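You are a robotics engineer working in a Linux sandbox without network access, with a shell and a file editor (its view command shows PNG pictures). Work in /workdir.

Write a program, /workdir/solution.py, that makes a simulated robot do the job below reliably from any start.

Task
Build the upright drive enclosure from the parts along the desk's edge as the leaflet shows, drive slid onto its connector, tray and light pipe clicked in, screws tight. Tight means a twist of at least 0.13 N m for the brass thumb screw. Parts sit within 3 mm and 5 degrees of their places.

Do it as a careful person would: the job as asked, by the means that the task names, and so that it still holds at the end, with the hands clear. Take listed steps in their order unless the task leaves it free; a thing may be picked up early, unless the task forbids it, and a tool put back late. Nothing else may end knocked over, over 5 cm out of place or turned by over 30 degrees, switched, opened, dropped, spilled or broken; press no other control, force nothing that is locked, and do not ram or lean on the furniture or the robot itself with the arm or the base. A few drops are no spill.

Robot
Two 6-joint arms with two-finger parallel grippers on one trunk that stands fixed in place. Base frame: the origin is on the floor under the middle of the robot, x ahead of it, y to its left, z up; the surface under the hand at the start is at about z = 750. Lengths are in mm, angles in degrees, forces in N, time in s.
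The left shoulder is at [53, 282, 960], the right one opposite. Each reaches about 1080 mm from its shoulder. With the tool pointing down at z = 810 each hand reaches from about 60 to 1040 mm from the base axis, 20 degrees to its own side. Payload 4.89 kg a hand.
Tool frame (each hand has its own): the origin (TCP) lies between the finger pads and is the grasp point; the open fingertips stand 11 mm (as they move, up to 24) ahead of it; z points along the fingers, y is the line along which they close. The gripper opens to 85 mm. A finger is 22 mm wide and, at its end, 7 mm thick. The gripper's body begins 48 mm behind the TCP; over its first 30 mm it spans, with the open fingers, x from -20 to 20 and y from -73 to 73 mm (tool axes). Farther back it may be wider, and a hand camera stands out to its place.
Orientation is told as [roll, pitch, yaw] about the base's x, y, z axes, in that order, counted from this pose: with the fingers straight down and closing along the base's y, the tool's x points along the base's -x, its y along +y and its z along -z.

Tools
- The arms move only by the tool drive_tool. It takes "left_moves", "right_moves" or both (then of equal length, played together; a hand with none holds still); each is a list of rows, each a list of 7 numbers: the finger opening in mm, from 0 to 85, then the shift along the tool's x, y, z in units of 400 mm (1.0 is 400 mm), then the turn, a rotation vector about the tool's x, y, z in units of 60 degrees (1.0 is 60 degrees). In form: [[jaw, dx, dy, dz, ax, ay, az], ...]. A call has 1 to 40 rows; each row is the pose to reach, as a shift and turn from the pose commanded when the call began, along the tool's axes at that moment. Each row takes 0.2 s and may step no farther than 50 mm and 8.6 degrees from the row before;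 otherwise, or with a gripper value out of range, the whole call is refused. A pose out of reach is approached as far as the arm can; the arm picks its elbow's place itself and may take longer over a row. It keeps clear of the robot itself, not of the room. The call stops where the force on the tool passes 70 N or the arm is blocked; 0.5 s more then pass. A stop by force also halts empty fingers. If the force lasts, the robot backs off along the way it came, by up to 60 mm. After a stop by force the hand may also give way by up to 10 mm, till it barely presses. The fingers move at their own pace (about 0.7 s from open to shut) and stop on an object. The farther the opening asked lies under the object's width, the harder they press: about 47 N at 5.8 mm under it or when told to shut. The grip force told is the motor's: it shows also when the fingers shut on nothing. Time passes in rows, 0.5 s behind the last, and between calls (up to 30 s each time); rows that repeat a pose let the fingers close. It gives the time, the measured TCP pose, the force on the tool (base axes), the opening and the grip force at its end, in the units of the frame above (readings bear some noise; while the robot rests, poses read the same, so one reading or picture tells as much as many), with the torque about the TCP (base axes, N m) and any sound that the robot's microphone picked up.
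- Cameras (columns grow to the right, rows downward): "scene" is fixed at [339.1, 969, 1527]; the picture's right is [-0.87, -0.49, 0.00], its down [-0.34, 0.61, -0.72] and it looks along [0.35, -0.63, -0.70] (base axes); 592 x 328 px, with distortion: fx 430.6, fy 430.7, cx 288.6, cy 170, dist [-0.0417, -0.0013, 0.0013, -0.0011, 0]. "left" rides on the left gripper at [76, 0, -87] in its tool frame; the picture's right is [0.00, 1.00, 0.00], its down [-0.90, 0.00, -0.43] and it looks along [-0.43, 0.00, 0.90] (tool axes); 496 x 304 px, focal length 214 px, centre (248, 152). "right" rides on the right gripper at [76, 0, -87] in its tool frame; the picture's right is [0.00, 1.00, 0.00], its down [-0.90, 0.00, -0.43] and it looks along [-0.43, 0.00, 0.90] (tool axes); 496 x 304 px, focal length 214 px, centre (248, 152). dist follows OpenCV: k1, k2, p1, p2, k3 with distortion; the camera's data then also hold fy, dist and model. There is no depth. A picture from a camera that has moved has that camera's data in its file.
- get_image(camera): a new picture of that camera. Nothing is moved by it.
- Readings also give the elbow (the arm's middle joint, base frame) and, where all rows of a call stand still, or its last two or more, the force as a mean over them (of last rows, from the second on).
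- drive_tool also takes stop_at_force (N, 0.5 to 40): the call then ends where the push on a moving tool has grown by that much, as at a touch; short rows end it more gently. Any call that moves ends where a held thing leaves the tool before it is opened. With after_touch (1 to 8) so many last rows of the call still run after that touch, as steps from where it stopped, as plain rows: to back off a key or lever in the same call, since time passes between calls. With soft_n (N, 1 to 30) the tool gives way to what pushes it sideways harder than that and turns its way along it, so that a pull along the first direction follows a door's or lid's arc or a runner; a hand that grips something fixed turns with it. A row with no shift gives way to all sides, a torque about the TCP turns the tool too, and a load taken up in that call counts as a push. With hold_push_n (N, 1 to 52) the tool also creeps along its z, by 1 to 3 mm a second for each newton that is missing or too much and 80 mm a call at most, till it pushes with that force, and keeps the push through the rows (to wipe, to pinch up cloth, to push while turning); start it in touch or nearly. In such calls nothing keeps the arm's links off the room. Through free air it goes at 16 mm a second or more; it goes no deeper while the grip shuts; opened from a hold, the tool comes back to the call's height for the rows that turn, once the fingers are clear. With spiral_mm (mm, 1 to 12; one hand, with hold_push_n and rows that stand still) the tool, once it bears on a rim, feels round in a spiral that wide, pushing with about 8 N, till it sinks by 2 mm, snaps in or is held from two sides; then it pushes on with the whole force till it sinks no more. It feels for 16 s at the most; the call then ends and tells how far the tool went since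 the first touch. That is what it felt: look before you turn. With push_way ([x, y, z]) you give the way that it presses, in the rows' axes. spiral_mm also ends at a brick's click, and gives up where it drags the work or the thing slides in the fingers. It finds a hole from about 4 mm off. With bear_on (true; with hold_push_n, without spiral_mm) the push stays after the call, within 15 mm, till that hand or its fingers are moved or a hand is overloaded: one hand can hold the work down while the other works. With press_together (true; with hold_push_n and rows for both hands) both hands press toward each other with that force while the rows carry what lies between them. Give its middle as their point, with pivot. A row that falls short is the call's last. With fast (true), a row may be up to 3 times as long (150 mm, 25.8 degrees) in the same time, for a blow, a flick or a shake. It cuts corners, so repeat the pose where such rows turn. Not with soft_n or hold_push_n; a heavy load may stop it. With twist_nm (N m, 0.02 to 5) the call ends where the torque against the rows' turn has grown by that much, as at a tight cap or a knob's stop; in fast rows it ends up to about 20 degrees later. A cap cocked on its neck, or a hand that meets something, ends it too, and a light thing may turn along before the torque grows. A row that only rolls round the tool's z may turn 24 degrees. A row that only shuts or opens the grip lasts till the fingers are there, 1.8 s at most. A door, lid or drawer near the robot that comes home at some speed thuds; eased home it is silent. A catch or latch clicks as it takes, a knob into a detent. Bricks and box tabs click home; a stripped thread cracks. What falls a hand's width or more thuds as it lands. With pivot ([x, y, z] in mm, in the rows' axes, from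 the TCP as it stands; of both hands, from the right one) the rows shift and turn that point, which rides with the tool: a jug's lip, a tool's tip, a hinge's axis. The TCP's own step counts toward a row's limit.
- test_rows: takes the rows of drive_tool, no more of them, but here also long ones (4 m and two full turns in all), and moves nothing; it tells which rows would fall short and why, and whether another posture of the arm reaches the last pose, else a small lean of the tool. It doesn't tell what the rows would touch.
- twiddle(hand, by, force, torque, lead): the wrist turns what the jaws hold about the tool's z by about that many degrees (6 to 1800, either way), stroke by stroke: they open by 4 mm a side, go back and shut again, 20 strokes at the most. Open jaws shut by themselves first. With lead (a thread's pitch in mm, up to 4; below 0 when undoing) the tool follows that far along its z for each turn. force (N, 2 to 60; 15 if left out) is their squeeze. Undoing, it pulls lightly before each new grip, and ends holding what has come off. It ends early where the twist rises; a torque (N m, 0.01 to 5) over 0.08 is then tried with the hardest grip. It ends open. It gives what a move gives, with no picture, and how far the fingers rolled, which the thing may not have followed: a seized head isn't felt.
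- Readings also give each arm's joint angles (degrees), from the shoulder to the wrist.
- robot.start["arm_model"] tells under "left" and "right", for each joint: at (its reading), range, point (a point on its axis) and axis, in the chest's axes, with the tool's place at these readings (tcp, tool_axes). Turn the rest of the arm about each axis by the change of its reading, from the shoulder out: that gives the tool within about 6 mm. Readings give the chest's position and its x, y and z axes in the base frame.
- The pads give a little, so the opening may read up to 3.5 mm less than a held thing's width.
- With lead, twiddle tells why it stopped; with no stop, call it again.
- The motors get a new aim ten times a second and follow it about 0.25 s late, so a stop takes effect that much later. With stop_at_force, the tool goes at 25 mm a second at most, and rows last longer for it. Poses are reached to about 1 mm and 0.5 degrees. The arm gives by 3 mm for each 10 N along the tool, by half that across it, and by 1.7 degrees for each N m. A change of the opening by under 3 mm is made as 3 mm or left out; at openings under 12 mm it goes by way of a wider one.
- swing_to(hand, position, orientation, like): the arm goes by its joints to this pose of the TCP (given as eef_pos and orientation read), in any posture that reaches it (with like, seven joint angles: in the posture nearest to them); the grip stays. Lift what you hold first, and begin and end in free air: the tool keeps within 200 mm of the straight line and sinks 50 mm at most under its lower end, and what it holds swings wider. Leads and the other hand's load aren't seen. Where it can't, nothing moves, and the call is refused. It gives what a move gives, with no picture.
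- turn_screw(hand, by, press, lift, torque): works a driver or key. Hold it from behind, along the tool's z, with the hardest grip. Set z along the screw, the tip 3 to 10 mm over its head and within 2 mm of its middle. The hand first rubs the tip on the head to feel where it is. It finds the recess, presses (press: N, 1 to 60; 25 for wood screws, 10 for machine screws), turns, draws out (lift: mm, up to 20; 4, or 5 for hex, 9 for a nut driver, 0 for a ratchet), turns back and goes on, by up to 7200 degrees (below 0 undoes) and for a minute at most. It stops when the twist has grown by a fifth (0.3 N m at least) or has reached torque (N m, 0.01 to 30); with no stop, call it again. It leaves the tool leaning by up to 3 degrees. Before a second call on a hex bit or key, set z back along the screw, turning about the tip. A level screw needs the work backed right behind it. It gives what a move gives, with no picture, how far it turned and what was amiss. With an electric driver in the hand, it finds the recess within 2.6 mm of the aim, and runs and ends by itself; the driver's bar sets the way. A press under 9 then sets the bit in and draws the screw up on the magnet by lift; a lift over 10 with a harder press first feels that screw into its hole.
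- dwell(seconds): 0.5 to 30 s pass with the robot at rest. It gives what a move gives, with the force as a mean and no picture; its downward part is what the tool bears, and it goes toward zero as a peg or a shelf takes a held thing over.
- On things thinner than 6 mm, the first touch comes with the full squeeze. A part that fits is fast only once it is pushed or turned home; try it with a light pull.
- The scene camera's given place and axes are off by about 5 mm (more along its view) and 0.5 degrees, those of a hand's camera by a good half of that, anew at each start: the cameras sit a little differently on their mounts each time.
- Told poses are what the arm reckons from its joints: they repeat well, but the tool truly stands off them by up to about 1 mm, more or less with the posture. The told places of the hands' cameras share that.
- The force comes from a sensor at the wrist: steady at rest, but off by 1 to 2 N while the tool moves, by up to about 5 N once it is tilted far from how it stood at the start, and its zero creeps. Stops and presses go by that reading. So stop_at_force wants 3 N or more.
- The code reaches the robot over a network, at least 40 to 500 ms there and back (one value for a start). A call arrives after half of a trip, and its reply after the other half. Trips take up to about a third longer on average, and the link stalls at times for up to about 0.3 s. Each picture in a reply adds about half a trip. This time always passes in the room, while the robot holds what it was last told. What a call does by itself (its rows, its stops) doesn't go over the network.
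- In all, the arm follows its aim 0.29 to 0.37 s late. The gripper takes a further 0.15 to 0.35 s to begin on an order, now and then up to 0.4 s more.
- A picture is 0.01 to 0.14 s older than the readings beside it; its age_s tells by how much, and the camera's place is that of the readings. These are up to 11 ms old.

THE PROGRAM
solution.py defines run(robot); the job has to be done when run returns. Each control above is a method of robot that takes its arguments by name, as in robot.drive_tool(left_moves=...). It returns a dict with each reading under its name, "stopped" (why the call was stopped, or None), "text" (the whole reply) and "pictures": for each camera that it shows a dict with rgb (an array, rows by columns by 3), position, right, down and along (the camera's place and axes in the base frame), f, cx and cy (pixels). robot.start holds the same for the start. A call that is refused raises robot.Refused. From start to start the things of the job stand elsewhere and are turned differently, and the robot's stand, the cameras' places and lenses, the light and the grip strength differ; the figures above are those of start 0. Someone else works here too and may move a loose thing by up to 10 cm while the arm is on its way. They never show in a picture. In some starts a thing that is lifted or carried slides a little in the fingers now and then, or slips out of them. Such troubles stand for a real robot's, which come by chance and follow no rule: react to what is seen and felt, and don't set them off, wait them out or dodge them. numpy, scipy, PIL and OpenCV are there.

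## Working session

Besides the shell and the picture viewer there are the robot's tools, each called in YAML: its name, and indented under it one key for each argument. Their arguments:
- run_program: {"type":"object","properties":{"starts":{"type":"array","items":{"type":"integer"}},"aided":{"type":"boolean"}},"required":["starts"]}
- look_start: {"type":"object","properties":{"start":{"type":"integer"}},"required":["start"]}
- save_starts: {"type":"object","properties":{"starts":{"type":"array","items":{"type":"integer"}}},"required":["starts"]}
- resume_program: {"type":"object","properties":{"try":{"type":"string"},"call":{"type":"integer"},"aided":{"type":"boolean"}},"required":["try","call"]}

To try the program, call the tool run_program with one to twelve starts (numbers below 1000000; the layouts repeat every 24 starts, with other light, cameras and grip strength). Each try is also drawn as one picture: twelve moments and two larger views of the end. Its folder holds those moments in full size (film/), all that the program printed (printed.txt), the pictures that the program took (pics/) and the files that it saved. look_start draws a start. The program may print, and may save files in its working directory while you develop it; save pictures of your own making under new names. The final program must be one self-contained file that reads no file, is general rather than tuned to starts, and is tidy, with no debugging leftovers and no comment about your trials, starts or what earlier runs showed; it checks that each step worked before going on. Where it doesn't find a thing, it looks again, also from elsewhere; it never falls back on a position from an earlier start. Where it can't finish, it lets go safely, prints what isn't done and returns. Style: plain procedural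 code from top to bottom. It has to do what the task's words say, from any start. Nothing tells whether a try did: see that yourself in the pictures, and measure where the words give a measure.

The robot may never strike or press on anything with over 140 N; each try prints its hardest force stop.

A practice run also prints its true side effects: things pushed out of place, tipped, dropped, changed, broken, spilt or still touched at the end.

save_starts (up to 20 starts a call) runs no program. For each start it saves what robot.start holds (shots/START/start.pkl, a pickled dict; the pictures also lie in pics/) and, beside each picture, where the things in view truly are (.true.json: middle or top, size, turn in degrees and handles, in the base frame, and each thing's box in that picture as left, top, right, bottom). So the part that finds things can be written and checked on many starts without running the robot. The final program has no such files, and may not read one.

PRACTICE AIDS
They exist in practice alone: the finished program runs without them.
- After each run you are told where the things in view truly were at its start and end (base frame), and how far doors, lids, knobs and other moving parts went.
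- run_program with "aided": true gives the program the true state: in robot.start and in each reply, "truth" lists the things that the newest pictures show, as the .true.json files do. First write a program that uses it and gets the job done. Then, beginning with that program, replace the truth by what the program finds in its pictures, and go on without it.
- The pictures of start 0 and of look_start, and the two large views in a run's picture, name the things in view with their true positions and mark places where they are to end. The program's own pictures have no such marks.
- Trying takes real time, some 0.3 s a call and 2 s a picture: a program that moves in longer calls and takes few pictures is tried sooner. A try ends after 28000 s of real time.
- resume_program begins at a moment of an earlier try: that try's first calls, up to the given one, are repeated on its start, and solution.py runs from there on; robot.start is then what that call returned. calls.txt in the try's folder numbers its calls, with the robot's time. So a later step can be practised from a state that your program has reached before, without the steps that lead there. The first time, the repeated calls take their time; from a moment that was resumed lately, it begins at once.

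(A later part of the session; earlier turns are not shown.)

```bash
cd /workdir; cat dev/src/50_arm.py
```

```text
# ---------------------------------------------------------------- what is known, and moving the arms

class Setback(Exception):
    """A step did not go as planned."""


state = SimpleNamespace()
SHOULDER = np.array([60, 420, 960])
JOINT_RANGES = np.array([(-165, 165), (-90, 108), (10, 160), (-60, 268), (20, 160), (-171, 171)])


def tool(side):
    roll, pitch, yaw = state.reading[side + '_orientation']
    return shift(*state.reading[side + '_eef_pos']) @ turn(z=yaw) @ turn(y=pitch) @ turn(x=roll) @ DOWN


def opening(side):
    return state.reading[side + '_gripper_width']


def force(side):
    return np.array(state.reading[side + '_force'])


def gripping(side):
    return state.jaws[side] == 0 and opening(side) > 0.8


def other(side):
    return 'right' if side == 'left' else 'left'


def held(side):
    return next((thing for thing in state.things if thing.hand == side), None)


def body(thing):
    return SHAPES[thing.kind], thing.pose


def note(reading):
    """Takes in a reply of the robot; held things have moved with their hands."""
    state.reading = reading
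    state.clicked |= any(sound in reading['text'].partition('heard')[2] for sound in ('snap', 'click'))
    for thing in state.things:
        if thing.hand:
            thing.pose = tool(thing.hand) @ thing.in_hand
    return reading


def mirrored(side, pose):
    mirror = np.diag([1, SIDES[side], 1, 1])
    return mirror @ pose @ mirror


def links(side, angles):
    """Poses of the forearm, the two wrist housings and the tool."""
    forearm = shift(*SHOULDER) @ turn(z=-angles[0]) @ turn(y=angles[1]) @ shift(z=425) @ turn(y=angles[2])
    inner = forearm @ shift(y=-134, z=392) @ turn(y=-angles[3])
    outer = inner @ shift(100) @ turn(x=angles[4] - 90)
    hand = outer @ turn(z=angles[5]) @ DOWN @ shift(z=242)
    return [mirrored(side, pose) for pose in (forearm, inner @ turn(y=90), outer, hand)]


def leeway(angles):
    return np.minimum(angles - JOINT_RANGES[:, 0], JOINT_RANGES[:, 1] - angles)


def joints(side, pose, spare=0):
    """The joint angles that put the tool at the pose, or None where a joint has less than that to spare."""
    pose = mirrored(side, pose)
    x, y, z = pose[:3, 3] - 242 * pose[:3, 2] - SHOULDER
    out = np.sqrt(max(0, x * x + y * y - 134 ** 2))
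    pan = np.arctan2(-134, out) - np.arctan2(y, x)
    axes = turn(z=np.degrees(pan)) @ pose @ DOWN
    pitch, roll, spin = np.arctan2(axes[0, 2], axes[2, 2]), np.arccos(axes[1, 2].clip(-1, 1)), np.arctan2(*axes[1, :2])
    out, z = out - 100 * np.cos(pitch), z + 100 * np.sin(pitch)
    elbow = np.arccos(np.clip((out * out + z * z - 425 ** 2 - 392 ** 2) / (2 * 425 * 392), -1, 1))
    lift = np.arctan2(out, z) - np.arctan2(392 * np.sin(elbow), 425 + 392 * np.cos(elbow))
    angles = np.degrees([pan, lift, elbow, lift + elbow - pitch, roll, spin])
    return angles if leeway(angles).min() > spare else None


def arm_bodies(side, pose, width):
    return [*hand_bodies(pose, width), *zip((FOREARM, WRIST, WRIST), links(side, joints(side, pose, -np.inf)))]


def lowest(bodies):
    return min(carry(pose, shape.corners)[:, 2].min() for shape, pose in bodies)


def on_desk(*but):
    """The bodies of all things that no hand holds, but for the given ones."""
    return [body(thing) for thing in state.things if not thing.hand and not any(thing is each for each in but)]


def arm_gap(side, pose, width, obstacles):
    """The room that the arm has at the pose. All but the fingers stay above the height of desk clutter."""
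    jaws, *rest = arm_bodies(side, pose, width)
    room = min(lowest(rest) - DESK - 25, 12 * (lowest([jaws]) - DESK + 1.5))
    return room if room < 0 else min(room, gap([jaws], obstacles), gap(rest, obstacles, 15) - 3)


def drive(side, poses, **options):
    """Moves the tool through the poses. Gives the reason if it was stopped."""
    reason = None
    for first in range(0, len(poses), 40):
        origin = inv(tool(side))
        rows = [[float(state.jaws[side]), *(step_of(origin @ pose) / np.repeat((400, 60), 3)).tolist()]
                for pose in poses[first:first + 40]]
        if reason := note(state.robot.drive_tool(**{side + '_moves': rows}, **options))['stopped']:
            break
    if reason and 'left the tool' in reason:
        raise Setback(f'something has slipped from the {side} hand')
    return reason


def straight(start, goal, stride):
    step = step_of(inv(start) @ goal)
    count = int(max(norm(step[:3]) / stride, norm(step[3:]) / 7)) + 1
    return [start @ nudge(step * (row + 1) / count) for row in range(count)]


def in_strides(poses, stride):
    return [pose for start, goal in zip(poses, poses[1:]) for pose in straight(start, goal, stride)]


def move(side, goal, stride=10, **options):
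    if joints(side, goal) is None:
        raise Setback(f'the {side} arm is at the end of its reach')
    return drive(side, straight(tool(side), goal, stride), **options)


def feel(side, goal, stride=2.5):
    """Moves slowly toward the goal. Tells whether something was touched on the way."""
    return move(side, goal, stride, stop_at_force=6)


def press(side, push, way=(0, 0, -1), poses=None, **options):
    way = tool(side)[:3, :3].T @ way
    drive(side, poses or [tool(side)] * 8, hold_push_n=push, push_way=way.tolist(), **options)


def set_jaws(side, width):
    state.jaws[side] = width
    drive(side, [tool(side)] * 4)


def settle(side, goal, point, finest):
    """Brings a point that rides with the tool, told as it lies at the goal, as near to its place as the arm can."""
    free = force(side)
    for tolerance in finest + np.array([0, 0, 0, 0.05, 0.05, 0.1, 0.15, 0.25, 0.4]):
        if norm(force(side) - free) > 7:
            return
        error = point - carry(tool(side) @ inv(goal), point)
        if norm(turn_of(inv(tool(side)) @ goal)) > 1.5 * tolerance:
            move(side, goal, 5)
        elif norm(error * (1, 1, 0.4)) > tolerance:
            move(side, shift(*error) @ tool(side), 5)


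def toward_shoulder(side, point):
    return unit((SHOULDER * (1, SIDES[side], 1) - point) * (1, 1, 0))


def raised(side, pose, height):
    """Poses from this one up to the height, drawn toward the shoulder as far as the reach demands."""
    poses = [pose]
    for z in np.linspace(pose[2, 3], height, max(1, int(np.ceil((height - pose[2, 3]) / 25)) + 1))[1:]:
        pulled = (shift(*pull * toward_shoulder(side, pose[:3, 3])) @ shift(z=z - poses[-1][2, 3]) @ poses[-1]
                  for pull in range(0, 36, 5))
        poses += itertools.islice((pose for pose in pulled if joints(side, pose) is not None), 1)
        if poses[-1][2, 3] < z - 1:
            break
    return poses


def swing(side, start, goal, bulge):
    """Poses along which the joints turn evenly, but for a bulge to one side."""
    first, last = joints(side, start, -np.inf), joints(side, goal)
    count = int(norm((last - first) / (2, 2, 3.5, 5, 6, 6.5)) + abs(bulge) / 25 + 1)
    aside = bulge * unit(np.cross((0, 0, 1), (goal - start)[:3, 3]))
    between = [shift(*aside * np.sin(np.pi * share) ** 0.5) @ links(side, first + (last - first) * share)[-1]
               for share in np.linspace(0, 1, count + 2)[1:-1]]
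    return in_strides([start, *between, goal], 40)


def rest_pose(side):
    return shift(450, 470 * SIDES[side], 1080) @ DOWN


def sagging(poses, clear):
    """The way, lowered along its course for as long as that leaves it clear with some height to spare."""
    heights = []
    for pose in poses:
        drops = itertools.count(pose[2, 3] % 10 - 10, 10)
        drop = next(drop for drop in drops if not clear(shift(z=-drop - 25) @ pose))
        heights.append(pose[2, 3] - drop)
    way = [poses[0]] * 2
    for index, pose in enumerate(poses[1:-1]):
        pose = shift(z=min(0, max(heights[index:index + 3]) - pose[2, 3])) @ pose
        if norm(step_of(inv(way[-2]) @ pose)) > 3:
            way.append(pose)
    return way[1:] + poses[-1:]


def route(side, goal, obstacles, bulge):
    """A way to the goal on which the arm and its load touch nothing, or None.

    An empty hand makes long ways high above the parts; a load is carried no higher than it has to be.
    """
    start, load = tool(side), held(side)

    def cargo(pose):
        return [(SHAPES[load.kind], pose @ load.in_hand)] if load else []

    def room(pose, width):
        return min(arm_gap(side, pose, width, obstacles), gap(cargo(pose), obstacles))

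    def above(pose, level):
        return pose[2, 3] + DESK + level - lowest(cargo(pose) + hand_bodies(pose, 0))

    def aloft(pose, level, spare=0):
        return above(pose, level) < pose[2, 3] and joints(side, pose, spare) is not None

    def clear(poses, width, needed):
        return all(room(pose, width) >= needed for pose in poses)

    before, after = opening(side), opening(side) if load else state.jaws[side]
    leaving, arriving = min(8, room(start, before) - 1), np.clip(room(goal, after) - 1, -4, 8)
    far = norm((goal - start)[:2, 3]) > 130
    levels = (170, 230, 290, 145, 100, 55) if far and not load else (55, 100, 145, 170, 230, 290)
    for needed, level in itertools.product([11] if bulge else [11, 5, min(2, leaving, arriving)], levels):
        up, down = raised(side, start, above(start, level)), raised(side, goal, above(goal, level))
        across = swing(side, up[-1], down[-1], bulge)
        if (all(aloft(pose, 42, 3 if bulge else -np.inf) for pose in across)
                and all(clear(across, width, needed) for width in set(np.linspace(before, after, 3).round()))
                and clear(in_strides(up, 10), before, min(needed, leaving))
                and clear([goal, *in_strides(down, 10)], after, min(needed, arriving))):
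            if not load:
                return up, across + down[::-1]
            low = sagging(up + across + down[::-1], lambda pose: aloft(pose, 20) and clear([pose], before, 11))
            return [], in_strides(low, 16)
    return None


def peril(load, poses):
    """How much is at stake along a way: the longer, the higher and the nearer to the desk's edge or clutter, the more."""
    places = [pose @ load.in_hand for pose in poses]
    return sum((lowest([(SHAPES[load.kind], place)]) - DESK) ** 1.5
               / np.clip(min(place[0, 3] - state.front, state.front + 360 - place[0, 3]) + 20, 5, 120) for place in places)


def travel(side, goal, width=None):
    """Goes to the goal through free air and sets the jaws on the way. The other arm rests unless it holds something.

    Unless it comes wide open, just to look, the hand feels its way over the last stretch. Tells whether it arrived.
    """
    idle, load = other(side), held(side)
    if not gripping(idle) and not np.allclose(goal, rest_pose(side)):
        rest(idle)
    before, after = state.jaws[side], state.jaws[side] if width is None else width
    state.jaws[side] = after
    obstacles = on_desk() + arm_bodies(idle, tool(idle), opening(idle))
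    bulges = () if joints(side, goal) is None else (0, 60, -60, 130, -130) if load else (0,)
    ways = [way for bulge in bulges if (way := route(side, goal, obstacles, bulge))]
    state.jaws[side] = before
    if not ways:
        raise Setback(f'the {side} arm has no free way')
    up, onward = min(ways, key=lambda way: peril(load, way[1]) if load else 0)
    last = []
    while after < 85 and onward and norm((onward[-1] - goal)[:2, 3]) < 22:
        last.insert(0, onward.pop())
    for state.jaws[side], poses in [(before, up), (after, onward)] if after != before else [(after, up + onward)]:
        if drive(side, poses):
            raise Setback(f'the {side} arm was stopped on its way')
    if touched := drive(side, last, stop_at_force=12):
        drive(side, raised(side, tool(side), tool(side)[2, 3] + 12))
    return not touched


def rest(side):
    if norm((tool(side) - rest_pose(side))[:3, 3]) > 10:
        travel(side, rest_pose(side), None if held(side) else 85)


def look(side):
    """Takes a picture with the hand's camera."""
    picture = state.robot.get_image(camera=side)['pictures'][side]
    hand = tool(side)
    axes = Rotation.from_matrix(np.array([picture[axis] for axis in ('right', 'down', 'along')]).T)
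    hand[:3, :3] = axes.as_matrix() @ CAMERA[:3, :3].T
    state.lens = {'f': picture['f'], 'centre': np.array([picture['cx'], picture['cy']]) - 0.5}
    return make_view(np.asarray(picture['rgb'], np.uint8), hand, state.mounts[side], opening(side), **state.lens)
```

```bash
cd /workdir; cat dev/src/60_plan.py
```

```text
# ---------------------------------------------------------------- the steps, and the ways to grip

def make_step(kind, base, seat, entry, drop=0):
    """A part's seat on an earlier part, how far above it the part is lined up, and from how high it is let drop."""
    return SimpleNamespace(kind=kind, base=base, seat=seat, entry=entry, drop=drop)


STEPS = [make_step('stand', None, UPRIGHT, 20),
         make_step('tray', 'stand', shift(z=11), 14),
         *(make_step('pad', 'tray', shift(x, 0, 4), 28, 18) for x in (POCKETS[0] + 0.3, POCKETS[2] - 0.3, POCKETS[1])),
         make_step('board', 'tray', shift(71.7, 0, 8), 27),
         make_step('drive', 'tray', shift(-19, 0, 14), 118),
         make_step('wedge', 'tray', shift(-88.8, 0, 8), 123, 31),
         make_step('rail', 'drive', shift(-5.75, 6.6, 101.6), 10),
         make_step('sleeve', 'tray', shift(z=8), 124),
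         *(make_step('screw', 'sleeve', shift(x, 0, 120), 17) for x in SCREW_HOLES),
         make_step('pipe', 'sleeve', shift(PIPE_HOLE, 0, 120), 20, 7.5)]
ORDER = [step.kind for step in STEPS]
DRIVE_TRAVEL = 9.5
SLACK, APPROACH, LIFT = 12, 45, 35


def pinches(points, width, depth, leans, faces=(UPRIGHT,), symmetry=360, fits=True, play=2.5):
    """Grips of either hand round the points, the handiest first.

    The fingertips reach `depth` beyond the point. A face turns z toward the hand and y along the jaws, and the hand
    leans about y. The part looks the same after each turn by `symmetry`. `fits` marks grips that can seat it.
    """
    grips = []
    for (rank, point), face, lean, flip, side in itertools.product(enumerate(points), faces, leans, (0, 180), SIDES):
        sine, cosine = abs(np.sin(np.radians(lean))), np.cos(np.radians(lean))
        edge = min(11, depth / (2 * sine + 1e-9))
        offset = shift(np.sign(lean) * (edge - 11), 0, (depth - edge * sine) / cosine - fingertip(width))
        grips.append(SimpleNamespace(side=side, pose=shift(*point) @ face @ turn(y=-lean) @ DOWN @ offset @ turn(z=flip),
                                     width=width, play=play, symmetry=symmetry, fits=fits, spot=None,
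                                     cost=abs(lean) / 12 + (rank + 1) // 2))
    return sorted(grips, key=cost_of)


def cost_of(choice):
    return choice.cost


def fan(most, stride):
    return range(-most, most + 1, stride)


CROSSED = [turn(x=way) @ turn(z=way) for way in (90, -90)]
LENGTHWISE = [turn(y=90) @ turn(z=90)]
GRIPS = {
    'stand': pinches([(np.mean(PEGS), 0, 14)], np.ptp(PEGS) + 9, 3.5, fan(30, 10), [turn(z=90)]),
    'tray': pinches([(8, 0, 18), (-8, 0, 18), (-24, 0, 18)], 34.4, 7, fan(16, 8))
    + pinches([(96, 0, 108)], 34, 14, fan(45, 15), [turn(z=90)], fits=False)
    + pinches([(96, 0, 108)], 34, 14, (-20, -33), CROSSED, fits=False)
    + pinches([(10, 0, 13.3)], 26.7, 8, fan(30, 15), FLANKS, fits=False),
    'pad': pinches([(0, 0, 8)], 24, 2, fan(16, 8), symmetry=90)
    + pinches([(0, 0, 6)], 24, 4.5, fan(45, 15), symmetry=90, fits=False)
    + pinches([(5.5, 0, 6)], 24, 4.5, (-35, -55), symmetry=90, fits=False),
    'board': pinches([(-6, 0, 88)], 30, 8, fan(30, 10))
    + pinches([(0, 0, 84)], 30, 4.5, fan(45, 45), ENDS)
    + pinches([(0, 0, 84)], 13, 9, (0, -45), CROSSED, fits=False),
    'drive': pinches([(0, 0, 86), (-25, 0, 86), (25, 0, 86)], 26, 15, fan(30, 10)),
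    'wedge': pinches([(0, 0, 98)], 24, 7, fan(45, 15), symmetry=180)
    + pinches([(0, 0, 94)], 24, 3.5, (0, 45), ENDS[:1], symmetry=180)
    + pinches([(0, 0, 94)], 10.9, 8, (0, -45), CROSSED[:1], symmetry=180, fits=False),
    'rail': pinches([(0, 0, 6.5), (30, 0, 6.5)], 12, 3.5, fan(45, 15), symmetry=180)
    + pinches([(52, 0, 6.5), (0, 0, 11)], 12, 3.5, [0], symmetry=180, fits=False)
    + pinches([(30, 0, 5)], 10, 4, (0, -45), FLANKS, symmetry=180, fits=False)
    + pinches([(30, 0, 5)], 12, 3.5, (0, -45), [turn(x=180)], symmetry=180, fits=False),
    'sleeve': pinches([(0, 0, 110), (-40, 0, 110), (40, 0, 110)], 40.5, 12, fan(40, 10))
    + pinches([(-75, 0, 106), (75, 0, 106)], 40.5, 16, fan(40, 20), fits=False)
    + pinches([(111.7, 0, 119)], 2, 15.7, [-55], FLANKS, symmetry=180, fits=False),
    'screw': pinches([(0, 0, 7)], 19.3, 5, [0], symmetry=30)
    + pinches([(0, 0, 7)], 19.3, 7, (15, 30), symmetry=30, fits=False)
    + pinches([(0, 0, 7)], 19.3, 8, (0, 35, 55), ENDS[:1], symmetry=30, fits=False)
    + pinches([(0, 0, -5)], 19.3, 8.3, (-35, -55), ENDS[:1], symmetry=30, fits=False)
    + pinches([(0, 0, 0.5)], 23, 6, [0], LENGTHWISE, symmetry=30, fits=False),
    'pipe': pinches([(0, 0, 9.5)], 13, 5.3, (35, 45, 55), ENDS[:1], symmetry=30)
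    + pinches([(0, 0, 5)], 13, 5.3, fan(25, 25), ENDS[:1], symmetry=30, fits=False)
    + pinches([(0, 0, -12)], 6, 5.2, (-35, -55), ENDS[:1], symmetry=30, fits=False)
    + pinches([(0, 0, -2)], 26, 4.5, [0], LENGTHWISE, symmetry=30, fits=False),
    'rail holder': pinches([(0, 0, 6), (35, 0, 6), (66, 0, 6)], 24, 4, fan(30, 15), symmetry=180),
    'parts holder': pinches([(0, 0, 12), (30, 0, 12)], 50, 9, fan(30, 15), symmetry=180),
    'drive holder': pinches([(0, 0, 12), (30, 0, 12)], 60, 9, fan(30, 15), symmetry=180),
}
GRIPS = {kind: [grip for grip in grips if gap(hand_bodies(grip.pose, grip.width + SLACK), [(SHAPES[kind], UPRIGHT)]) > 0.9]
         for kind, grips in GRIPS.items()}
PUSH_GRIPS = pinches([(-48, 0, 84)], 26, 20, fan(10, 10))
POST_GRIPS = pinches([(100, 0, 118)], 33.5, 11, (0, -10, -20, -30, -45))
WEDGE_GRIPS = pinches([(-92, 0, 108)], 72, 10, fan(30, 15), play=45)
POKES = pinches([(0, 0, 0)], 0, 0, (0, 10, 20, 32, 45), symmetry=30)
NUDGES = pinches([(0, 0, 6)], 0, 6, fan(24, 8))


def part(kind):
    return next(thing for thing in state.things if thing.kind == kind)


def placed(step):
    return next((thing for thing in state.things if thing.step is step), None)


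def joined(thing):
    """The things that move as one with this thing."""
    return [each for each in state.things if each is thing or (thing.step and each.step)]


def loose(*kinds):
    """The things of these kinds, or else all parts, that are not built in yet."""
    return [thing for thing in state.things if thing.kind in (kinds or ORDER) and not thing.step]


def seat_of(step):
    """Where the step's part belongs in the base frame."""
    if not step.base:
        return state.site
    below = next(each for each in STEPS if each.kind == step.base)
    return (part(step.base).pose if placed(below) else seat_of(below)) @ step.seat


# ---------------------------------------------------------------- planning

CELL, CORNER, CELLS = 4, np.array([500, -700]), (125, 325)
FRINGE = make_shape(*(box(xs, 2000, (-9, -5)) for xs in ((-300, 0), (315, 600))),
                    *(box(1200, ys, (-9, -5)) for ys in ((-900, -680), (530, 900))), spacing=500)


def effort(grip, at, rise, obstacles):
    """How awkward it is for the hand to come to that pose and to rise from it; infinite where it cannot."""
    poses = at, at @ shift(z=-APPROACH), shift(z=rise) @ at
    strain, room = 0, np.inf
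    for pose in poses[::-1]:
        angles = joints(grip.side, pose, state.spare) if pose[2, 2] < 0.1 else None
        if angles is None:
            return np.inf
        strain = max(strain, (25 / leeway(angles)).sum())
    for pose in poses:
        room = min(room, arm_gap(grip.side, pose, grip.width and grip.width + SLACK, obstacles))
        if room < 0.4:
            return np.inf
    return strain + 12 / (room + 1) + sum(6 * (norm(step_of(inv(at) @ failed)) < 7) for failed in state.shunned)


def holds(grips, pose, obstacles, rise=LIFT):
    """Those of the grips that a hand can have on a part at the pose, each with the tool's pose there and its cost."""
    for grip in grips:
        ways = [pose @ turn(z=yaw) @ grip.pose for yaw in range(0, 360, grip.symmetry)]
        efforts = [effort(grip, at, rise, obstacles) for at in ways]
        if min(efforts) < np.inf:
            yield SimpleNamespace(**{**vars(grip), 'cost': grip.cost + min(efforts), 'at': ways[np.argmin(efforts)]})


def best(choices):
    return min(choices, key=cost_of, default=None)


def push_holds(drive_pose, tray_pose, obstacles):
    """Pairs of holds with which one hand pushes the drive while the other steadies the tray."""
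    for pusher in holds(PUSH_GRIPS, drive_pose, obstacles, 0):
        arm = arm_bodies(pusher.side, shift(*DRIVE_TRAVEL * tray_pose[:3, 0]) @ pusher.at, 40)
        for helper in holds([grip for grip in POST_GRIPS if grip.side != pusher.side], tray_pose, obstacles + arm, 0):
            if arm_gap(helper.side, helper.at, 45, arm) > 11:
                yield SimpleNamespace(pusher=pusher, helper=helper, cost=pusher.cost + helper.cost)


def seat_holds(grips, step, obstacles):
    """Those of the grips with which the step can be done."""
    pose, leaflet = shift(z=step.drop) @ seat_of(step), [body(part('leaflet'))]
    for hold in holds((grip for grip in grips if grip.fits), pose, obstacles, step.entry - step.drop + 8):
        if step.kind == 'drive' and not any(push_holds(pose, pose @ inv(step.seat), leaflet)):
            return
        if step.kind == 'screw' and gap([(PALM, hold.at @ turn(z=roll)) for roll in range(0, 360, 30)], leaflet) < 10:
            continue
        yield hold


def footprint(bodies, corner, cells):
    image = np.zeros(cells, np.uint8)
    for shape, pose in bodies:
        for solid in shape.solids:
            outline = ((carry(pose, solid)[:, :2] - corner)[:, ::-1] / CELL).round().astype(np.int32)
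            cv2.fillConvexPoly(image, cv2.convexHull(outline), 1)
    return image


def clearances(bodies, others):
    """For each cell of the desk: how far the bodies, shifted there from the origin, stay from the others."""
    room = CELL * cv2.distanceTransform(1 - footprint(others, CORNER, CELLS), cv2.DIST_L2, 5).clip(0, 100)
    return cv2.erode(room, footprint(bodies, -35 * CELL, (71, 71)))


def cheapest_cells(costs, block):
    """The cost and place of the cheapest cell in each block of the desk that has one."""
    for first in itertools.product(*(range(0, count, block) for count in CELLS)):
        patch = costs[first[0]:first[0] + block, first[1]:first[1] + block]
        if patch.min() < np.inf:
            yield patch.min(), *CORNER + CELL * np.add(first, np.unravel_index(patch.argmin(), patch.shape))


def distances_from(point):
    return norm(CORNER + CELL * np.indices(CELLS).transpose(1, 2, 0) - point[:2], axis=2)


def envelope(site):
    """The room that the finished enclosure takes up."""
    return [(SHAPES['stand'], site), (SHAPES['sleeve'], site @ shift(z=18))]


def free_spots(thing, obstacles):
    """Poses in which the thing can be put down for a while, the handiest first. Holders only shift a little."""
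    shape, spots = SHAPES[thing.kind], []
    others, remoteness = [*obstacles, (FRINGE, shift(state.front))], distances_from((state.front + 80, 0)) / 100
    rests = [(turn(z=yaw) @ rest, odds) for rest, odds in rests_of(thing.kind)
             for yaw in range(0, GRIPS[thing.kind][0].symmetry if abs(rest[2, 2]) > 0.9 else 360, 30)]
    if 'holder' in thing.kind:
        rests = [(turn(*turn_of(thing.pose)), 1)]
        remoteness = np.where(distances_from(state.homes[thing.kind]) < 32, 0, np.inf)
    for rest, odds in rests:
        pose = resting(thing.kind, rest)
        room, top = clearances([(shape, pose)], others), carry(pose, shape.corners)[:, 2].max() - DESK
        costs = np.where(room > 9, remoteness + (150 + 3 * top) / room.clip(1, 60 + top / 2) + 20 / odds - 10, np.inf)
        spots += [SimpleNamespace(cost=cost, pose=shift(x, y) @ pose) for cost, x, y in sorted(cheapest_cells(costs, 25))[:12]]
    return sorted(spots, key=cost_of)


def relay(thing, starts, ends, obstacles, reserved):
    """A hold that brings the thing to a spot from which it is nearer to being gripped in one of the `ends`."""
    obstacles = obstacles + envelope(state.site) * (thing.kind != 'stand')
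    spots = [spot for spot in free_spots(thing, obstacles) if gap([(SHAPES[thing.kind], spot.pose)], reserved) > 10]
    for _ in range(3):
        useful, options = [], []
        for spot in spots:
            if len(options) < 8 and any(holds(ends, spot.pose, obstacles)):
                useful.append(spot.pose)
                if hold := best(holds(starts, spot.pose, obstacles)):
                    hold.spot = spot.pose
                    hold.cost += spot.cost + best(holds(ends, spot.pose, obstacles)).cost
                    options.append(hold)
        if options:
            return best(options)
        ends = [grip for grip in GRIPS[thing.kind] if any(any(holds([grip], pose, obstacles)) for pose in useful)]
    return None


def crown(thing):
    """The spot on top of the thing's bulk, as a pose."""
    bulk = carry(thing.pose, SHAPES[thing.kind].solids[0])
    return shift(*bulk.mean(axis=0)[:2], bulk[:, 2].max())


def rough_grips(thing):
    """Pinches from all sides, for a thing that lies where no proper grip can be had. It may turn as the jaws shut."""
    grips = []
    for yaw in range(0, 180, 15):
        frame = inv(thing.pose) @ crown(thing) @ turn(z=yaw)
        xs, ys, zs = carry(inv(frame), SHAPES[thing.kind].points).T
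        for x in np.array([0, -0.5, 0.5, -1, 1]) * max(7, np.ptp(xs) / 2 - 12):
            between = ys[abs(xs - x) < 16]
            if (width := np.ptp(between)) < 42:
                point = x, between.min() + width / 2, max(zs.min() / 2, -10)
                for snug in 0, 6:
                    for grip in pinches([point], width - snug, 3.5, fan(45, 15), fits=False, play=width + snug):
                        grip.pose, grip.cost = frame @ grip.pose, grip.cost + width / 3 + abs(x) ** 0.5 + 2 * snug
                        grips.append(grip)
    return [grip for grip in grips if gap(hand_bodies(thing.pose @ grip.pose, grip.width + SLACK), [body(thing)]) > 0.9]


def plan(thing, step=None, reserved=(), extra=()):
    """The next move toward the step: a thing and a hold on it, which has a spot unless it seats the thing.

    Without a step, the thing is to leave the reserved room. Where neighbours are in the hand's way, the move takes
    one of them away instead. Extra grips may be offered for picking it up. Gives None where there is no such move.
    """
    grips, shape = GRIPS[thing.kind], SHAPES[thing.kind]
    places = [body(thing)] + ([(shape, seat_of(step))] if step else [])
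    neighbours = sorted((each for each in loose(*GRIPS) if each is not thing), key=lambda each: gap(
        [body(each)], places, 150) - carry(each.pose, SHAPES[each.kind].middle)[2] + 25 * ('holder' in each.kind))
    for count in range(6):
        obstacles = on_desk(thing, *neighbours[:count])
        on_top = [body(each) for each in neighbours[count:] if 'holder' not in each.kind]
        uncovered = gap([(shape, shift(z=8) @ thing.pose)], on_top) > -1
        starts = list(holds([*grips, *extra], thing.pose, obstacles)) if uncovered else []
        hold = step and best(seat_holds(starts, step, obstacles))
        if starts and not hold:
            ends = seat_holds(grips, step, obstacles) if step else (grip for grip in grips if grip.fits)
            hold = relay(thing, starts, list(ends), obstacles, reserved)
        if hold and not count:
            return thing, hold
        if hold and len(reserved) < 40:
            hands = [hand_bodies(at @ shift(z=-back), hold.width + SLACK)
                     for at in (hold.at, best(holds([hold], thing.pose, obstacles)).at) for back in (0, APPROACH)]
            return plan(neighbours[count - 1], None, sum(hands, [*reserved, (shape, hold.at @ inv(hold.pose))]))
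    return None


def plan_sweep(thing):
    """The last resort for a thing that cannot be gripped: shut fingertips that push it to where there is more room."""
    obstacles, middle, options = on_desk(thing), crown(thing)[:2, 3], []
    outline = carry(thing.pose, SHAPES[thing.kind].points)[:, :2] - middle
    room = clearances(moved([body(thing)], shift(*-middle)), [*obstacles, (FRINGE, shift(state.front))])
    tightest = gap([body(thing)], obstacles, 2) - 2
    for heading, length in itertools.product(range(0, 360, 10), (18, 35, 70, 105, 140)):
        way, aside = turn(z=heading)[:2, :2].T
        path = straight(UPRIGHT, shift(*length * way), 10)
        spacious = room[tuple(((middle + length * way - CORNER) // CELL).astype(int).clip(0, np.subtract(CELLS, 1)))]
        if spacious > 10 and all(gap(moved([body(thing)], each), obstacles) > tightest for each in path):
            spacious += gap(moved([body(thing)], path[-1] @ shift(z=60)), obstacles, 130)
            rear = middle + way * ((outline[abs(outline @ aside) < 14] @ way).min() - 15)
            options.append(SimpleNamespace(path=path, rear=rear, cost=length / 20 - spacious))
    heights = np.arange(lowest([body(thing)]) + 3, crown(thing)[2, 3] - 2.5, 3)[:5]
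    for height, option in itertools.product(heights, sorted(options, key=cost_of)):
        for hold in sorted(holds(POKES, shift(*option.rear, height), on_desk()), key=cost_of):
            if all(effort(hold, each @ hold.at, LIFT, obstacles) < np.inf for each in option.path):
                hold.pose, hold.symmetry = inv(crown(thing)) @ hold.at, 360
                hold.spot, hold.cost = option.path[-1] @ thing.pose, 400
                return thing, hold
    thing.doubted = True
    raise miss(thing, 'offers no hold')


def plan_slide(thing, step, extra):
    """A hold that slides the enclosure a little, for when it stands too near to the thing or too far from an arm."""
    if state.finished < 2 or lowest([body(thing)]) > DESK + 15:
        return None
    handle = part('sleeve' if part('sleeve').step else 'drive' if part('wedge').step else 'tray')
    start, taken, others = handle.pose, envelope(state.site), on_desk(*joined(handle))
    grips = POST_GRIPS if handle.kind == 'tray' and part('drive').step else [grip for grip in GRIPS[handle.kind] if grip.fits]
    starts, tightest = list(holds(grips, start, on_desk(handle), 0)), [gap(taken, [each], 4) - 1.5 for each in others]
    for length, heading in itertools.product((18, 30, 45, 70, 100), range(0, 360, 30)):
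        way = shift(*length * turn(z=heading)[:2, 0])
        path = [place for each in straight(UPRIGHT, way, 10) for place in moved(taken, each)]
        if (carry(way @ state.site, SHAPES['stand'].corners)[:, 0].min() > state.front - 5
                and all(gap(path, [each]) > least for each, least in zip(others, tightest))):
            relocate(handle, way @ start)
            hold = workable() and plan(thing, step, extra=extra) and best(holds(starts, handle.pose, on_desk(handle), 0))
            relocate(handle, start)
            if hold:
                hold.spot = way @ start
                return handle, hold
    return None


def any_plan(thing, step=None):
    """The next move toward the step by the gentlest means that will do."""
    if state.setbacks.count(state.finished) < 2 and (proper := plan(thing, step)):
        return proper
    rough = rough_grips(thing)
    return plan(thing, step, extra=rough) or plan_slide(thing, step, rough) or plan_sweep(thing)


def in_the_way():
    """The loose parts that lie on the building site, or that the enclosure would put out of the hands' reach."""
    taken, fixed = envelope(state.site), on_desk(*loose())
    return [thing for thing in loose() if thing.kind != 'stand' and (
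        gap([body(thing)], taken[:1 if thing.kind == 'tray' else 2]) < 5
        or thing.kind != 'tray' and gap([body(thing)], taken, 110) < 110
        and not any(holds(GRIPS[thing.kind], thing.pose, taken + fixed)) and any(holds(GRIPS[thing.kind], thing.pose, fixed)))]


def next_move(step):
    """Clears the site first; of like parts, it takes the one that is seated most easily."""
    def toil(thing):
        hold = best(seat_holds(holds(GRIPS[thing.kind], thing.pose, on_desk(thing)), step, on_desk(thing)))
        return hold.cost if hold else 100 + norm((thing.pose - seat_of(step))[:3, 3])

    if step.kind in ('stand', 'tray') and (things := in_the_way()):
        return any_plan(things[0])
    thing = min(loose(step.kind), key=toil)
    return any_plan(thing, step)


def rehearse():
    """Plays the whole job through in thought. Gives how much work it is; infinite where it gets stuck."""
    real, total, steps = state.things, 0, list(STEPS)
    state.things = [SimpleNamespace(**vars(thing)) for thing in real]
    with contextlib.suppress(Setback):
        while steps and total < 500:
            thing, hold = next_move(steps[0])
            pose = seat_of(steps[0]) if hold.spot is None else hold.spot
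            total += (hold.cost / 4 + 3 + SHAPES[thing.kind].radius / 25) * (pose is not thing.pose)
            thing.pose, thing.step = pose, steps.pop(0) if hold.spot is None else None
    state.things = real
    return np.inf if steps else total


def workable():
    """Whether the arms reach far enough for all steps that are left."""
    return all(any(seat_holds(GRIPS[step.kind], step, [])) for step in reversed(STEPS) if not placed(step))


def site_cost(starts):
    """Roughly how much work it is to build at the site; infinite where a step cannot be done there."""
    if gap(envelope(state.site), on_desk(*loose())) < 4 or not workable():
        return np.inf
    cleared = in_the_way()
    total = sum(3 + SHAPES[thing.kind].radius / 25 for thing in cleared) + max(0, state.front + 100 - state.site[0, 3]) / 12
    gone = []
    for step in STEPS:
        thing = next(each for each in loose(step.kind) if not any(each is one for one in gone))
        gone.append(thing)
        obstacles = on_desk(*gone, *cleared) + [(SHAPES['tray'], seat_of(STEPS[1]))] * (len(gone) > 2)
        direct = best(itertools.islice(seat_holds(starts[id(thing)], step, obstacles), 3))
        hold = direct or best(itertools.islice(seat_holds(GRIPS[step.kind], step, obstacles), 3))
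        if not hold:
            return np.inf
        total += hold.cost / 4 + (0 if direct else 4 + SHAPES[thing.kind].radius / 25)
    return total


def roomiest(x, y, yaw):
    """Of the sites right round this one, the one that keeps farthest from the holders and the leaflet."""
    sites = [shift(x + dx, y + dy, DESK) @ turn(z=yaw) for dx, dy in itertools.product((0, -2, 2), repeat=2)]
    return max(sites, key=lambda site: gap(envelope(site), on_desk(*loose()), 8))


def choose_site():
    """Picks the place for the stand at which both arms can do all steps with the least shifting of other parts."""
    stand, state.spare = part('stand'), 11
    fixed = [*on_desk(*loose()), (FRINGE, shift(state.front + 6))]
    stretch = sum((distances_from(SHOULDER * (1, sign, 1)) - 860).clip(0) / 12 for sign in SIDES.values())
    sites = []
    for yaw in range(0, 180, 10):
        taken = envelope(turn(z=yaw))
        room = clearances(taken, fixed)
        costs = np.where((room > 3) & (stretch < 11), stretch + abs(yaw - 90) / 30 + 2 * (room < 7), np.inf)
        for thing in loose():
            if thing is not stand:
                costs += (3 + SHAPES[thing.kind].radius / 25) * (clearances(taken, [body(thing)]) < 9)
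        sites += [(*cell, yaw + flip) for cell in cheapest_cells(costs, 8) for flip in (0, 180)]
    starts = {id(thing): sorted(holds(GRIPS[thing.kind], thing.pose, on_desk(thing, *loose(*ORDER[:ORDER.index(thing.kind) + 1]))),
                                key=cost_of) for thing in loose()}
    options = []
    for state.site in itertools.chain([stand.pose], (roomiest(x, y, yaw) for _, x, y, yaw in sorted(sites))):
        if (cost := site_cost(starts)) < np.inf:
            options.append(SimpleNamespace(site=state.site, cost=cost - 4 * (state.site is stand.pose)))
        if len(options) == 16:
            break
    if not options:
        raise Setback('there is no room to build')
    state.spare, rehearsed = 8, []
    for state.site in (option.site for option in sorted(options, key=cost_of) if len(rehearsed) < 3):
        if (cost := rehearse()) < np.inf:
            rehearsed.append(SimpleNamespace(site=state.site, cost=cost))
    state.site = best(rehearsed or options).site
```

```bash
cd /workdir; cat dev/src/70_look.py
```

```text
# ---------------------------------------------------------------- looking

# Places from which the hands overlook the desk: x, y, yaw and lean.
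STATIONS = {'left': [(680, 400, 0, 0), (700, 180, 0, 0), (820, 120, 0, 8), (860, 360, 0, 0), (860, 330, 150, 0),
                     (810, 110, 120, 0), (740, 60, 90, 0)],
            'right': [(700, -500, 0, 0), (700, -260, 0, 0), (700, -20, 0, 0), (820, -60, 0, 12), (860, -300, 0, 5),
                      (860, -540, 0, 5), (850, -400, -150, 0), (820, -150, -120, 0)]}
# Large and colourful things come first: what has been found is left out when looking for the rest.
INVENTORY = ['sleeve', 'leaflet', 'tray', 'board', 'rail', 'wedge', 'parts holder', 'stand', 'drive', 'drive holder',
             'rail holder', 'screw', 'screw', 'pad', 'pad', 'pad', 'pipe']
# Turns that leave a part's outline much the same, and the height of the point about which they go.
FLIPS = {'rail': (5, [*FLANKS, turn(x=180)]), 'board': (48, [turn(x=180), turn(y=180)]),
         'wedge': (52, [turn(x=180)]), 'sleeve': (60, [turn(x=180)]), 'screw': (6, [turn(x=180)]),
         'pipe': (5.5, [turn(x=180)])}


def middle_of(thing):
    return carry(thing.pose, SHAPES[thing.kind].middle)


def top_of(thing):
    return np.r_[middle_of(thing)[:2], carry(thing.pose, SHAPES[thing.kind].corners)[:, 2].max()]


def relocate(thing, pose):
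    motion = pose @ inv(thing.pose)
    for each in joined(thing):
        each.pose = motion @ each.pose


def shelves():
    """The heights at which a part that fell may have come to lie: on the desk, on low things, on the enclosure."""
    tops = [top_of(thing)[2] for thing in state.things if thing.step and thing.kind in ('drive', 'sleeve')]
    return [DESK, DESK + 10, DESK + 20, *sorted(tops)[-1:]]


def miss(thing, reason):
    """Notes that the thing is not where it seemed to be."""
    thing.missed = True
    state.mirages[thing.kind].append(middle_of(thing))
    return Setback(f'the {thing.kind} {reason}')


def overview(attempt):
    """Views of the whole desk, from other places at each attempt. They also calibrate the cameras."""
    views = []
    for side, stations in STATIONS.items():
        seen = []
        for x, y, yaw, lean in stations:
            station = shift(x - 15 * (attempt % 2), y + 25 * SIDES[side] * (attempt % 3), DESK + 310)
            travel(side, station @ turn(z=yaw) @ turn(y=-lean) @ DOWN, 85)
            seen.append(look(side))
        state.mounts[side] = calibrate(seen)
        views += [make_view(view.rgb, view.tool, state.mounts[side], 85, view.f, view.centre) for view in seen]
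    return views


def take_stock(views):
    """Keeps the things that are still seen in their places, and searches the desk for all others."""
    state.front = state.front or desk_front(views)
    again = bool(state.things)
    if stand := placed(STEPS[0]):
        relocate(stand, follow(stand, views)[0])
    state.things = [thing for thing in state.things if thing.step
                    or thing.doubted and misses_at(thing.kind, thing.pose, state.mirages[thing.kind]) < 2
                    or not thing.missed and refined(thing.kind, thing.pose, views, on_desk(thing))[1] > 0.35]
    for index, kind in enumerate(INVENTORY):
        if sum(thing.kind == kind for thing in state.things) > INVENTORY[:index].count(kind):
            continue
        area = (state.front, -680), (1030, 900) if kind == 'leaflet' else (1010, 480)
        doubted = again and kind in ORDER
        if kind == 'drive holder' and state.things[-1].kind == 'drive':
            pose = state.things[-1].pose
        else:
            pose, _ = find(kind, views, area, on_desk(), shelves() if doubted else [DESK], state.mirages[kind])
        if pose is None:
            raise Setback(f'the {kind} is not to be seen')
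        if kind == 'leaflet':
            pose = hunt([(SHAPES[kind], pose)], views, pose, (20, 3, 0.5, 0.1, 0.1, 1), on_desk())[0] @ pose
            pose, _ = refined(kind, pose, views, on_desk())
        if kind not in ORDER:
            pose = shift(*pose[:2, 3], DESK) @ turn(z=np.degrees(np.arctan2(pose[1, 0], pose[0, 0])))
        state.homes.setdefault(kind, pose[:2, 3])
        state.things.append(SimpleNamespace(kind=kind, pose=pose, hand=None, step=None, missed=False, doubted=doubted,
                                            side='left' if pose[1, 3] > 0 else 'right'))


def viewpoints(side, thing, point):
    """Two tool poses from which the camera sees the thing well round the point, from different sides."""
    shape, pose = body(thing)
    spots = carry(pose, shape.points[::len(shape.points) // 40 + 1])
    axis, screens, options = np.cross((0, 0, 1), toward_shoulder(side, point)), on_desk(thing), []
    for height, lean, yaw in itertools.product((60, 100, 150, 210), (0, 15, 30), range(0, 360, 30)):
        at = shift(*point) @ turn(*lean * axis) @ turn(z=yaw) @ DOWN @ shift(z=-height)
        if joints(side, at, 6) is not None:
            view = SimpleNamespace(pose=at @ CAMERA, hand=hand_bodies(at, 85)[:1], **state.lens)
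            ray = point - view.pose[:3, 3]
            options.append(SimpleNamespace(at=at, way=unit(ray), worth=in_sight(view, spots, screens).mean() ** 2 / norm(ray)))
    for _ in range(2):
        options.sort(key=lambda option: -option.worth)
        chosen = next((option for option in options if arm_gap(side, option.at, 85, on_desk()) > 11), None)
        if not chosen:
            raise Setback(f'there is no room to look at the {thing.kind}')
        yield chosen.at
        for option in options:
            option.worth *= min(0.7, norm(np.cross(option.way, chosen.way)))


def displacement(bodies, views, frame, spread, screens):
    """Like `fit`, but a large motion is believed only if it fits clearly better than a small one."""
    near, far = (fit(bodies, views, frame, limit, screens) for limit in (np.minimum(spread, 0.4), spread))
    return far if far[1] > near[1] + 0.08 else near


def refit(thing, guess, views):
    """The thing's pose near the guess, fitted together with all that is joined to it, and how well it fits."""
    shape, group = SHAPES[thing.kind], joined(thing)
    tilt = 0.1 if thing.step else sway(thing.kind, guess)
    motion, match = displacement([(SHAPES[each.kind], guess @ inv(thing.pose) @ each.pose) for each in group], views,
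                                 shift(*carry(guess, shape.middle)), (3, 3, 1, tilt, tilt, 1 + 100 / shape.radius),
                                 on_desk(*group))
    return motion @ guess, match * (0.5 if colourless(thing.kind, motion @ guess, views) else 1)


def lookalikes(kind, pose, views):
    """Poses that are easily taken for this one: turned over, turned round, or shifted along a line of sight."""
    shape, (level, flips) = SHAPES[kind], FLIPS.get(kind, (0, []))
    core, sunk = shape.solids[0].mean(axis=0), DESK - lowest([(shape, pose)])
    hub = carry(pose, core)
    poses = [pose @ shift(z=level) @ flip @ shift(z=-level) for flip in flips]
    small = kind not in TELLTALES and norm(np.ptp(carry(pose, shape.corners), axis=0)[:2]) < 55
    rests = [resting(kind, rest, floor=DESK - sunk * (abs(sunk) > 8)) for rest, _ in RESTS[kind]] if kind in ('screw', 'pad') else []
    for start, yaw in itertools.product([pose, *rests], range(0, 360, 30 if small else 180)):
        poses.append(shift(*hub[:2]) @ turn(z=yaw) @ shift(*-carry(start, core)[:2]) @ start)
    if 1.5 < abs(sunk) < 10:
        poses += [shift(*ray * sunk / ray[2]) @ pose for ray in (hub - view.pose[:3, 3] for view in views)]
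    return poses


def shank_shows(pose, views):
    """How clearly a screw's steel shank is seen where the pose puts it, from 0 to 1; in between where it is hidden."""
    spots, contrasts = carry(pose, np.array([(0, 0, -6), (0, 0, -8), (0, 0, -10)])), []
    for view in views:
        aside = 6 * unit(np.cross(pose[:3, 2], view.pose[:3, 3] - spots[0]))
        blues = np.log(colours_at(view.rgb, project(view, spots + np.array([[-aside], [0 * aside], [aside]]))[0])[..., 2] + 15.0)
        contrasts += list(((-1, 2, -1) @ blues)[in_sight(view, spots, [(SCREW_HEAD, pose)])])
    return np.clip(max(contrasts, default=0.5), 0, 1)


def colourless(kind, pose, views):
    """Whether a part of a bright colour shows nothing of it where the pose puts it."""
    if kind not in ('pad', 'wedge', 'rail', 'screw'):
        return False
    bulk = carry(pose, SHAPES[kind].solids[0])
    spots = bulk[bulk[:, 2] > bulk[:, 2].max() - 14].mean(axis=0) + box(4, 4, (-2, 0))[None]
    return all(likeness(colours_at(view.rgb, project(view, spots)[0]), SHAPES[kind].colour).mean() < 0.15 for view in views)


def likeliest(thing, fits, views):
    """The fit with most to speak for it: edges that are borne out, a usual way to lie, and being near the last pose."""
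    def evidence(result):
        pose, match = result
        bodies = [(SHAPES[thing.kind], pose)]
        edges = sum(len(visible_edges(bodies, view)[0]) for view in views) / len(SHAPES[thing.kind].points)
        usual = max((odds for rest, odds in rests_of(thing.kind) if abs(rest[2, 2] - pose[2, 2]) < 0.4), default=0)
        sunk = max(0, DESK - 1.5 - lowest(bodies))
        shank = thing.kind == 'screw' and shank_shows(pose, views)
        return (match - chance) * edges + 0.12 * (usual + shank) - 0.05 * sunk - norm((pose - thing.pose)[:3, 3]) / 4000

    chance = min(0.38, 0.7 * max(map(score_of, fits)))
    return max(fits, key=evidence)


def search(thing, views):
    """The pose of a loose thing, and how well it fits. It may have been moved, turned, tipped over or propped up."""
    kind, shape, middle, screens = thing.kind, SHAPES[thing.kind], middle_of(thing)[:2], on_desk(thing)
    fits = [refit(thing, thing.pose, views)]
    found, _ = find(kind, views, (middle - 120, middle + 120), screens, [DESK] if fits[0][1] > 0.5 else shelves())
    if found is not None and (rival := refit(thing, found, views))[1] > fits[0][1] + (0.06 if fits[0][1] > 0.33 else -0.1):
        fits = [rival]
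    if fits[0][1] < 0.5:
        for guess in [thing.pose] + [found] * (found is not None):
            motion, match = hunt([(shape, guess)], views, shift(*carry(guess, shape.middle)), (4, 4, 4, 7, 7, 5), screens)
            fits += [(motion @ guess, match)] * int(match > max(0.4, fits[0][1] + 0.12))
    pose, match = likeliest(thing, fits, views)
    rivals = [refit(thing, guess, views) for guess in lookalikes(kind, pose, views)]
    pose, match = likeliest(thing, [(pose, match), *rivals], views)
    if kind in TELLTALES and norm(turn_of(inv(thing.pose) @ pose @ turn(z=180))) < 20:
        pose = pose @ turn(z=180)
    return right_way_round(kind, pose, views), match


def follow(thing, views):
    """The pose of a part that is built in, and how well it fits. The whole enclosure may have been dragged or moved."""
    leader, middle, group = refit(thing, thing.pose, views), middle_of(thing), joined(thing)
    guesses = [thing.pose @ shift(along) for along in fan(40, 8) if along]
    if leader[1] < 0.48:
        drag, _ = hunt([body(each) for each in group], views, shift(*middle), (12, 12, 0.3, 0.1, 0.1, 6), on_desk(*group))
        marker = min(group, key=lambda each: INVENTORY.index(each.kind))
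        found, _ = find(marker.kind, views, (middle[:2] - 120, middle[:2] + 120), on_desk(*group), [marker.pose[2, 3]])
        guesses += [drag @ thing.pose] + ([] if found is None else [found @ inv(marker.pose) @ thing.pose])
    rival = max((refit(thing, guess, views) for guess in guesses), key=score_of)
    return rival if rival[1] > leader[1] + 0.06 else leader


def track(thing, views):
    """Finds the thing again in close views."""
    pose, match = follow(thing, views) if thing.step else search(thing, views)
    thing.doubted = thing.missed = False
    faint = is_dark(thing.kind, pose) or thing.kind == 'screw' and shank_shows(pose, views) == 1
    sunken = lowest([(SHAPES[thing.kind], pose)]) < DESK - 4
    if match < (0.24 if faint else 0.33) or sunken or colourless(thing.kind, pose, views):
        raise miss(thing, 'is not where it was')
    relocate(thing, pose)
    polish(thing, views)


def polish(thing, views):
    tilt = 0.1 + (thing.kind == 'board' and not thing.step)
    relocate(thing, refined(thing.kind, thing.pose, views, on_desk(thing), 0.5, 0.5, tilt)[0])


def inspect(side, thing, point=None, subject=None):
    """Looks closely at the thing, at a point in its frame or at a subject on it, and corrects its pose."""
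    subject = subject or thing
    for _ in range(3):
        before, views = middle_of(thing), []
        for at in viewpoints(side, subject, top_of(subject) if point is None else carry(thing.pose, point)):
            travel(side, at, 85)
            views.append(look(side))
        track(thing, views)
        if norm(middle_of(thing) - before) < 10:
            return views
    raise Setback(f'the {thing.kind} does not keep still')


def confirm(thing, views, latest, least):
    """Checks in the latest view that the thing has stayed in its place, and corrects its pose from all views."""
    if len(visible_edges([body(thing)], latest, on_desk(thing))[0]) > 20:
        pose, match = refit(thing, thing.pose, [latest])
        if match < least or norm((pose - thing.pose)[:3, 3]) > 3.5:
            return False
    polish(thing, [*views, latest])
    return True
```

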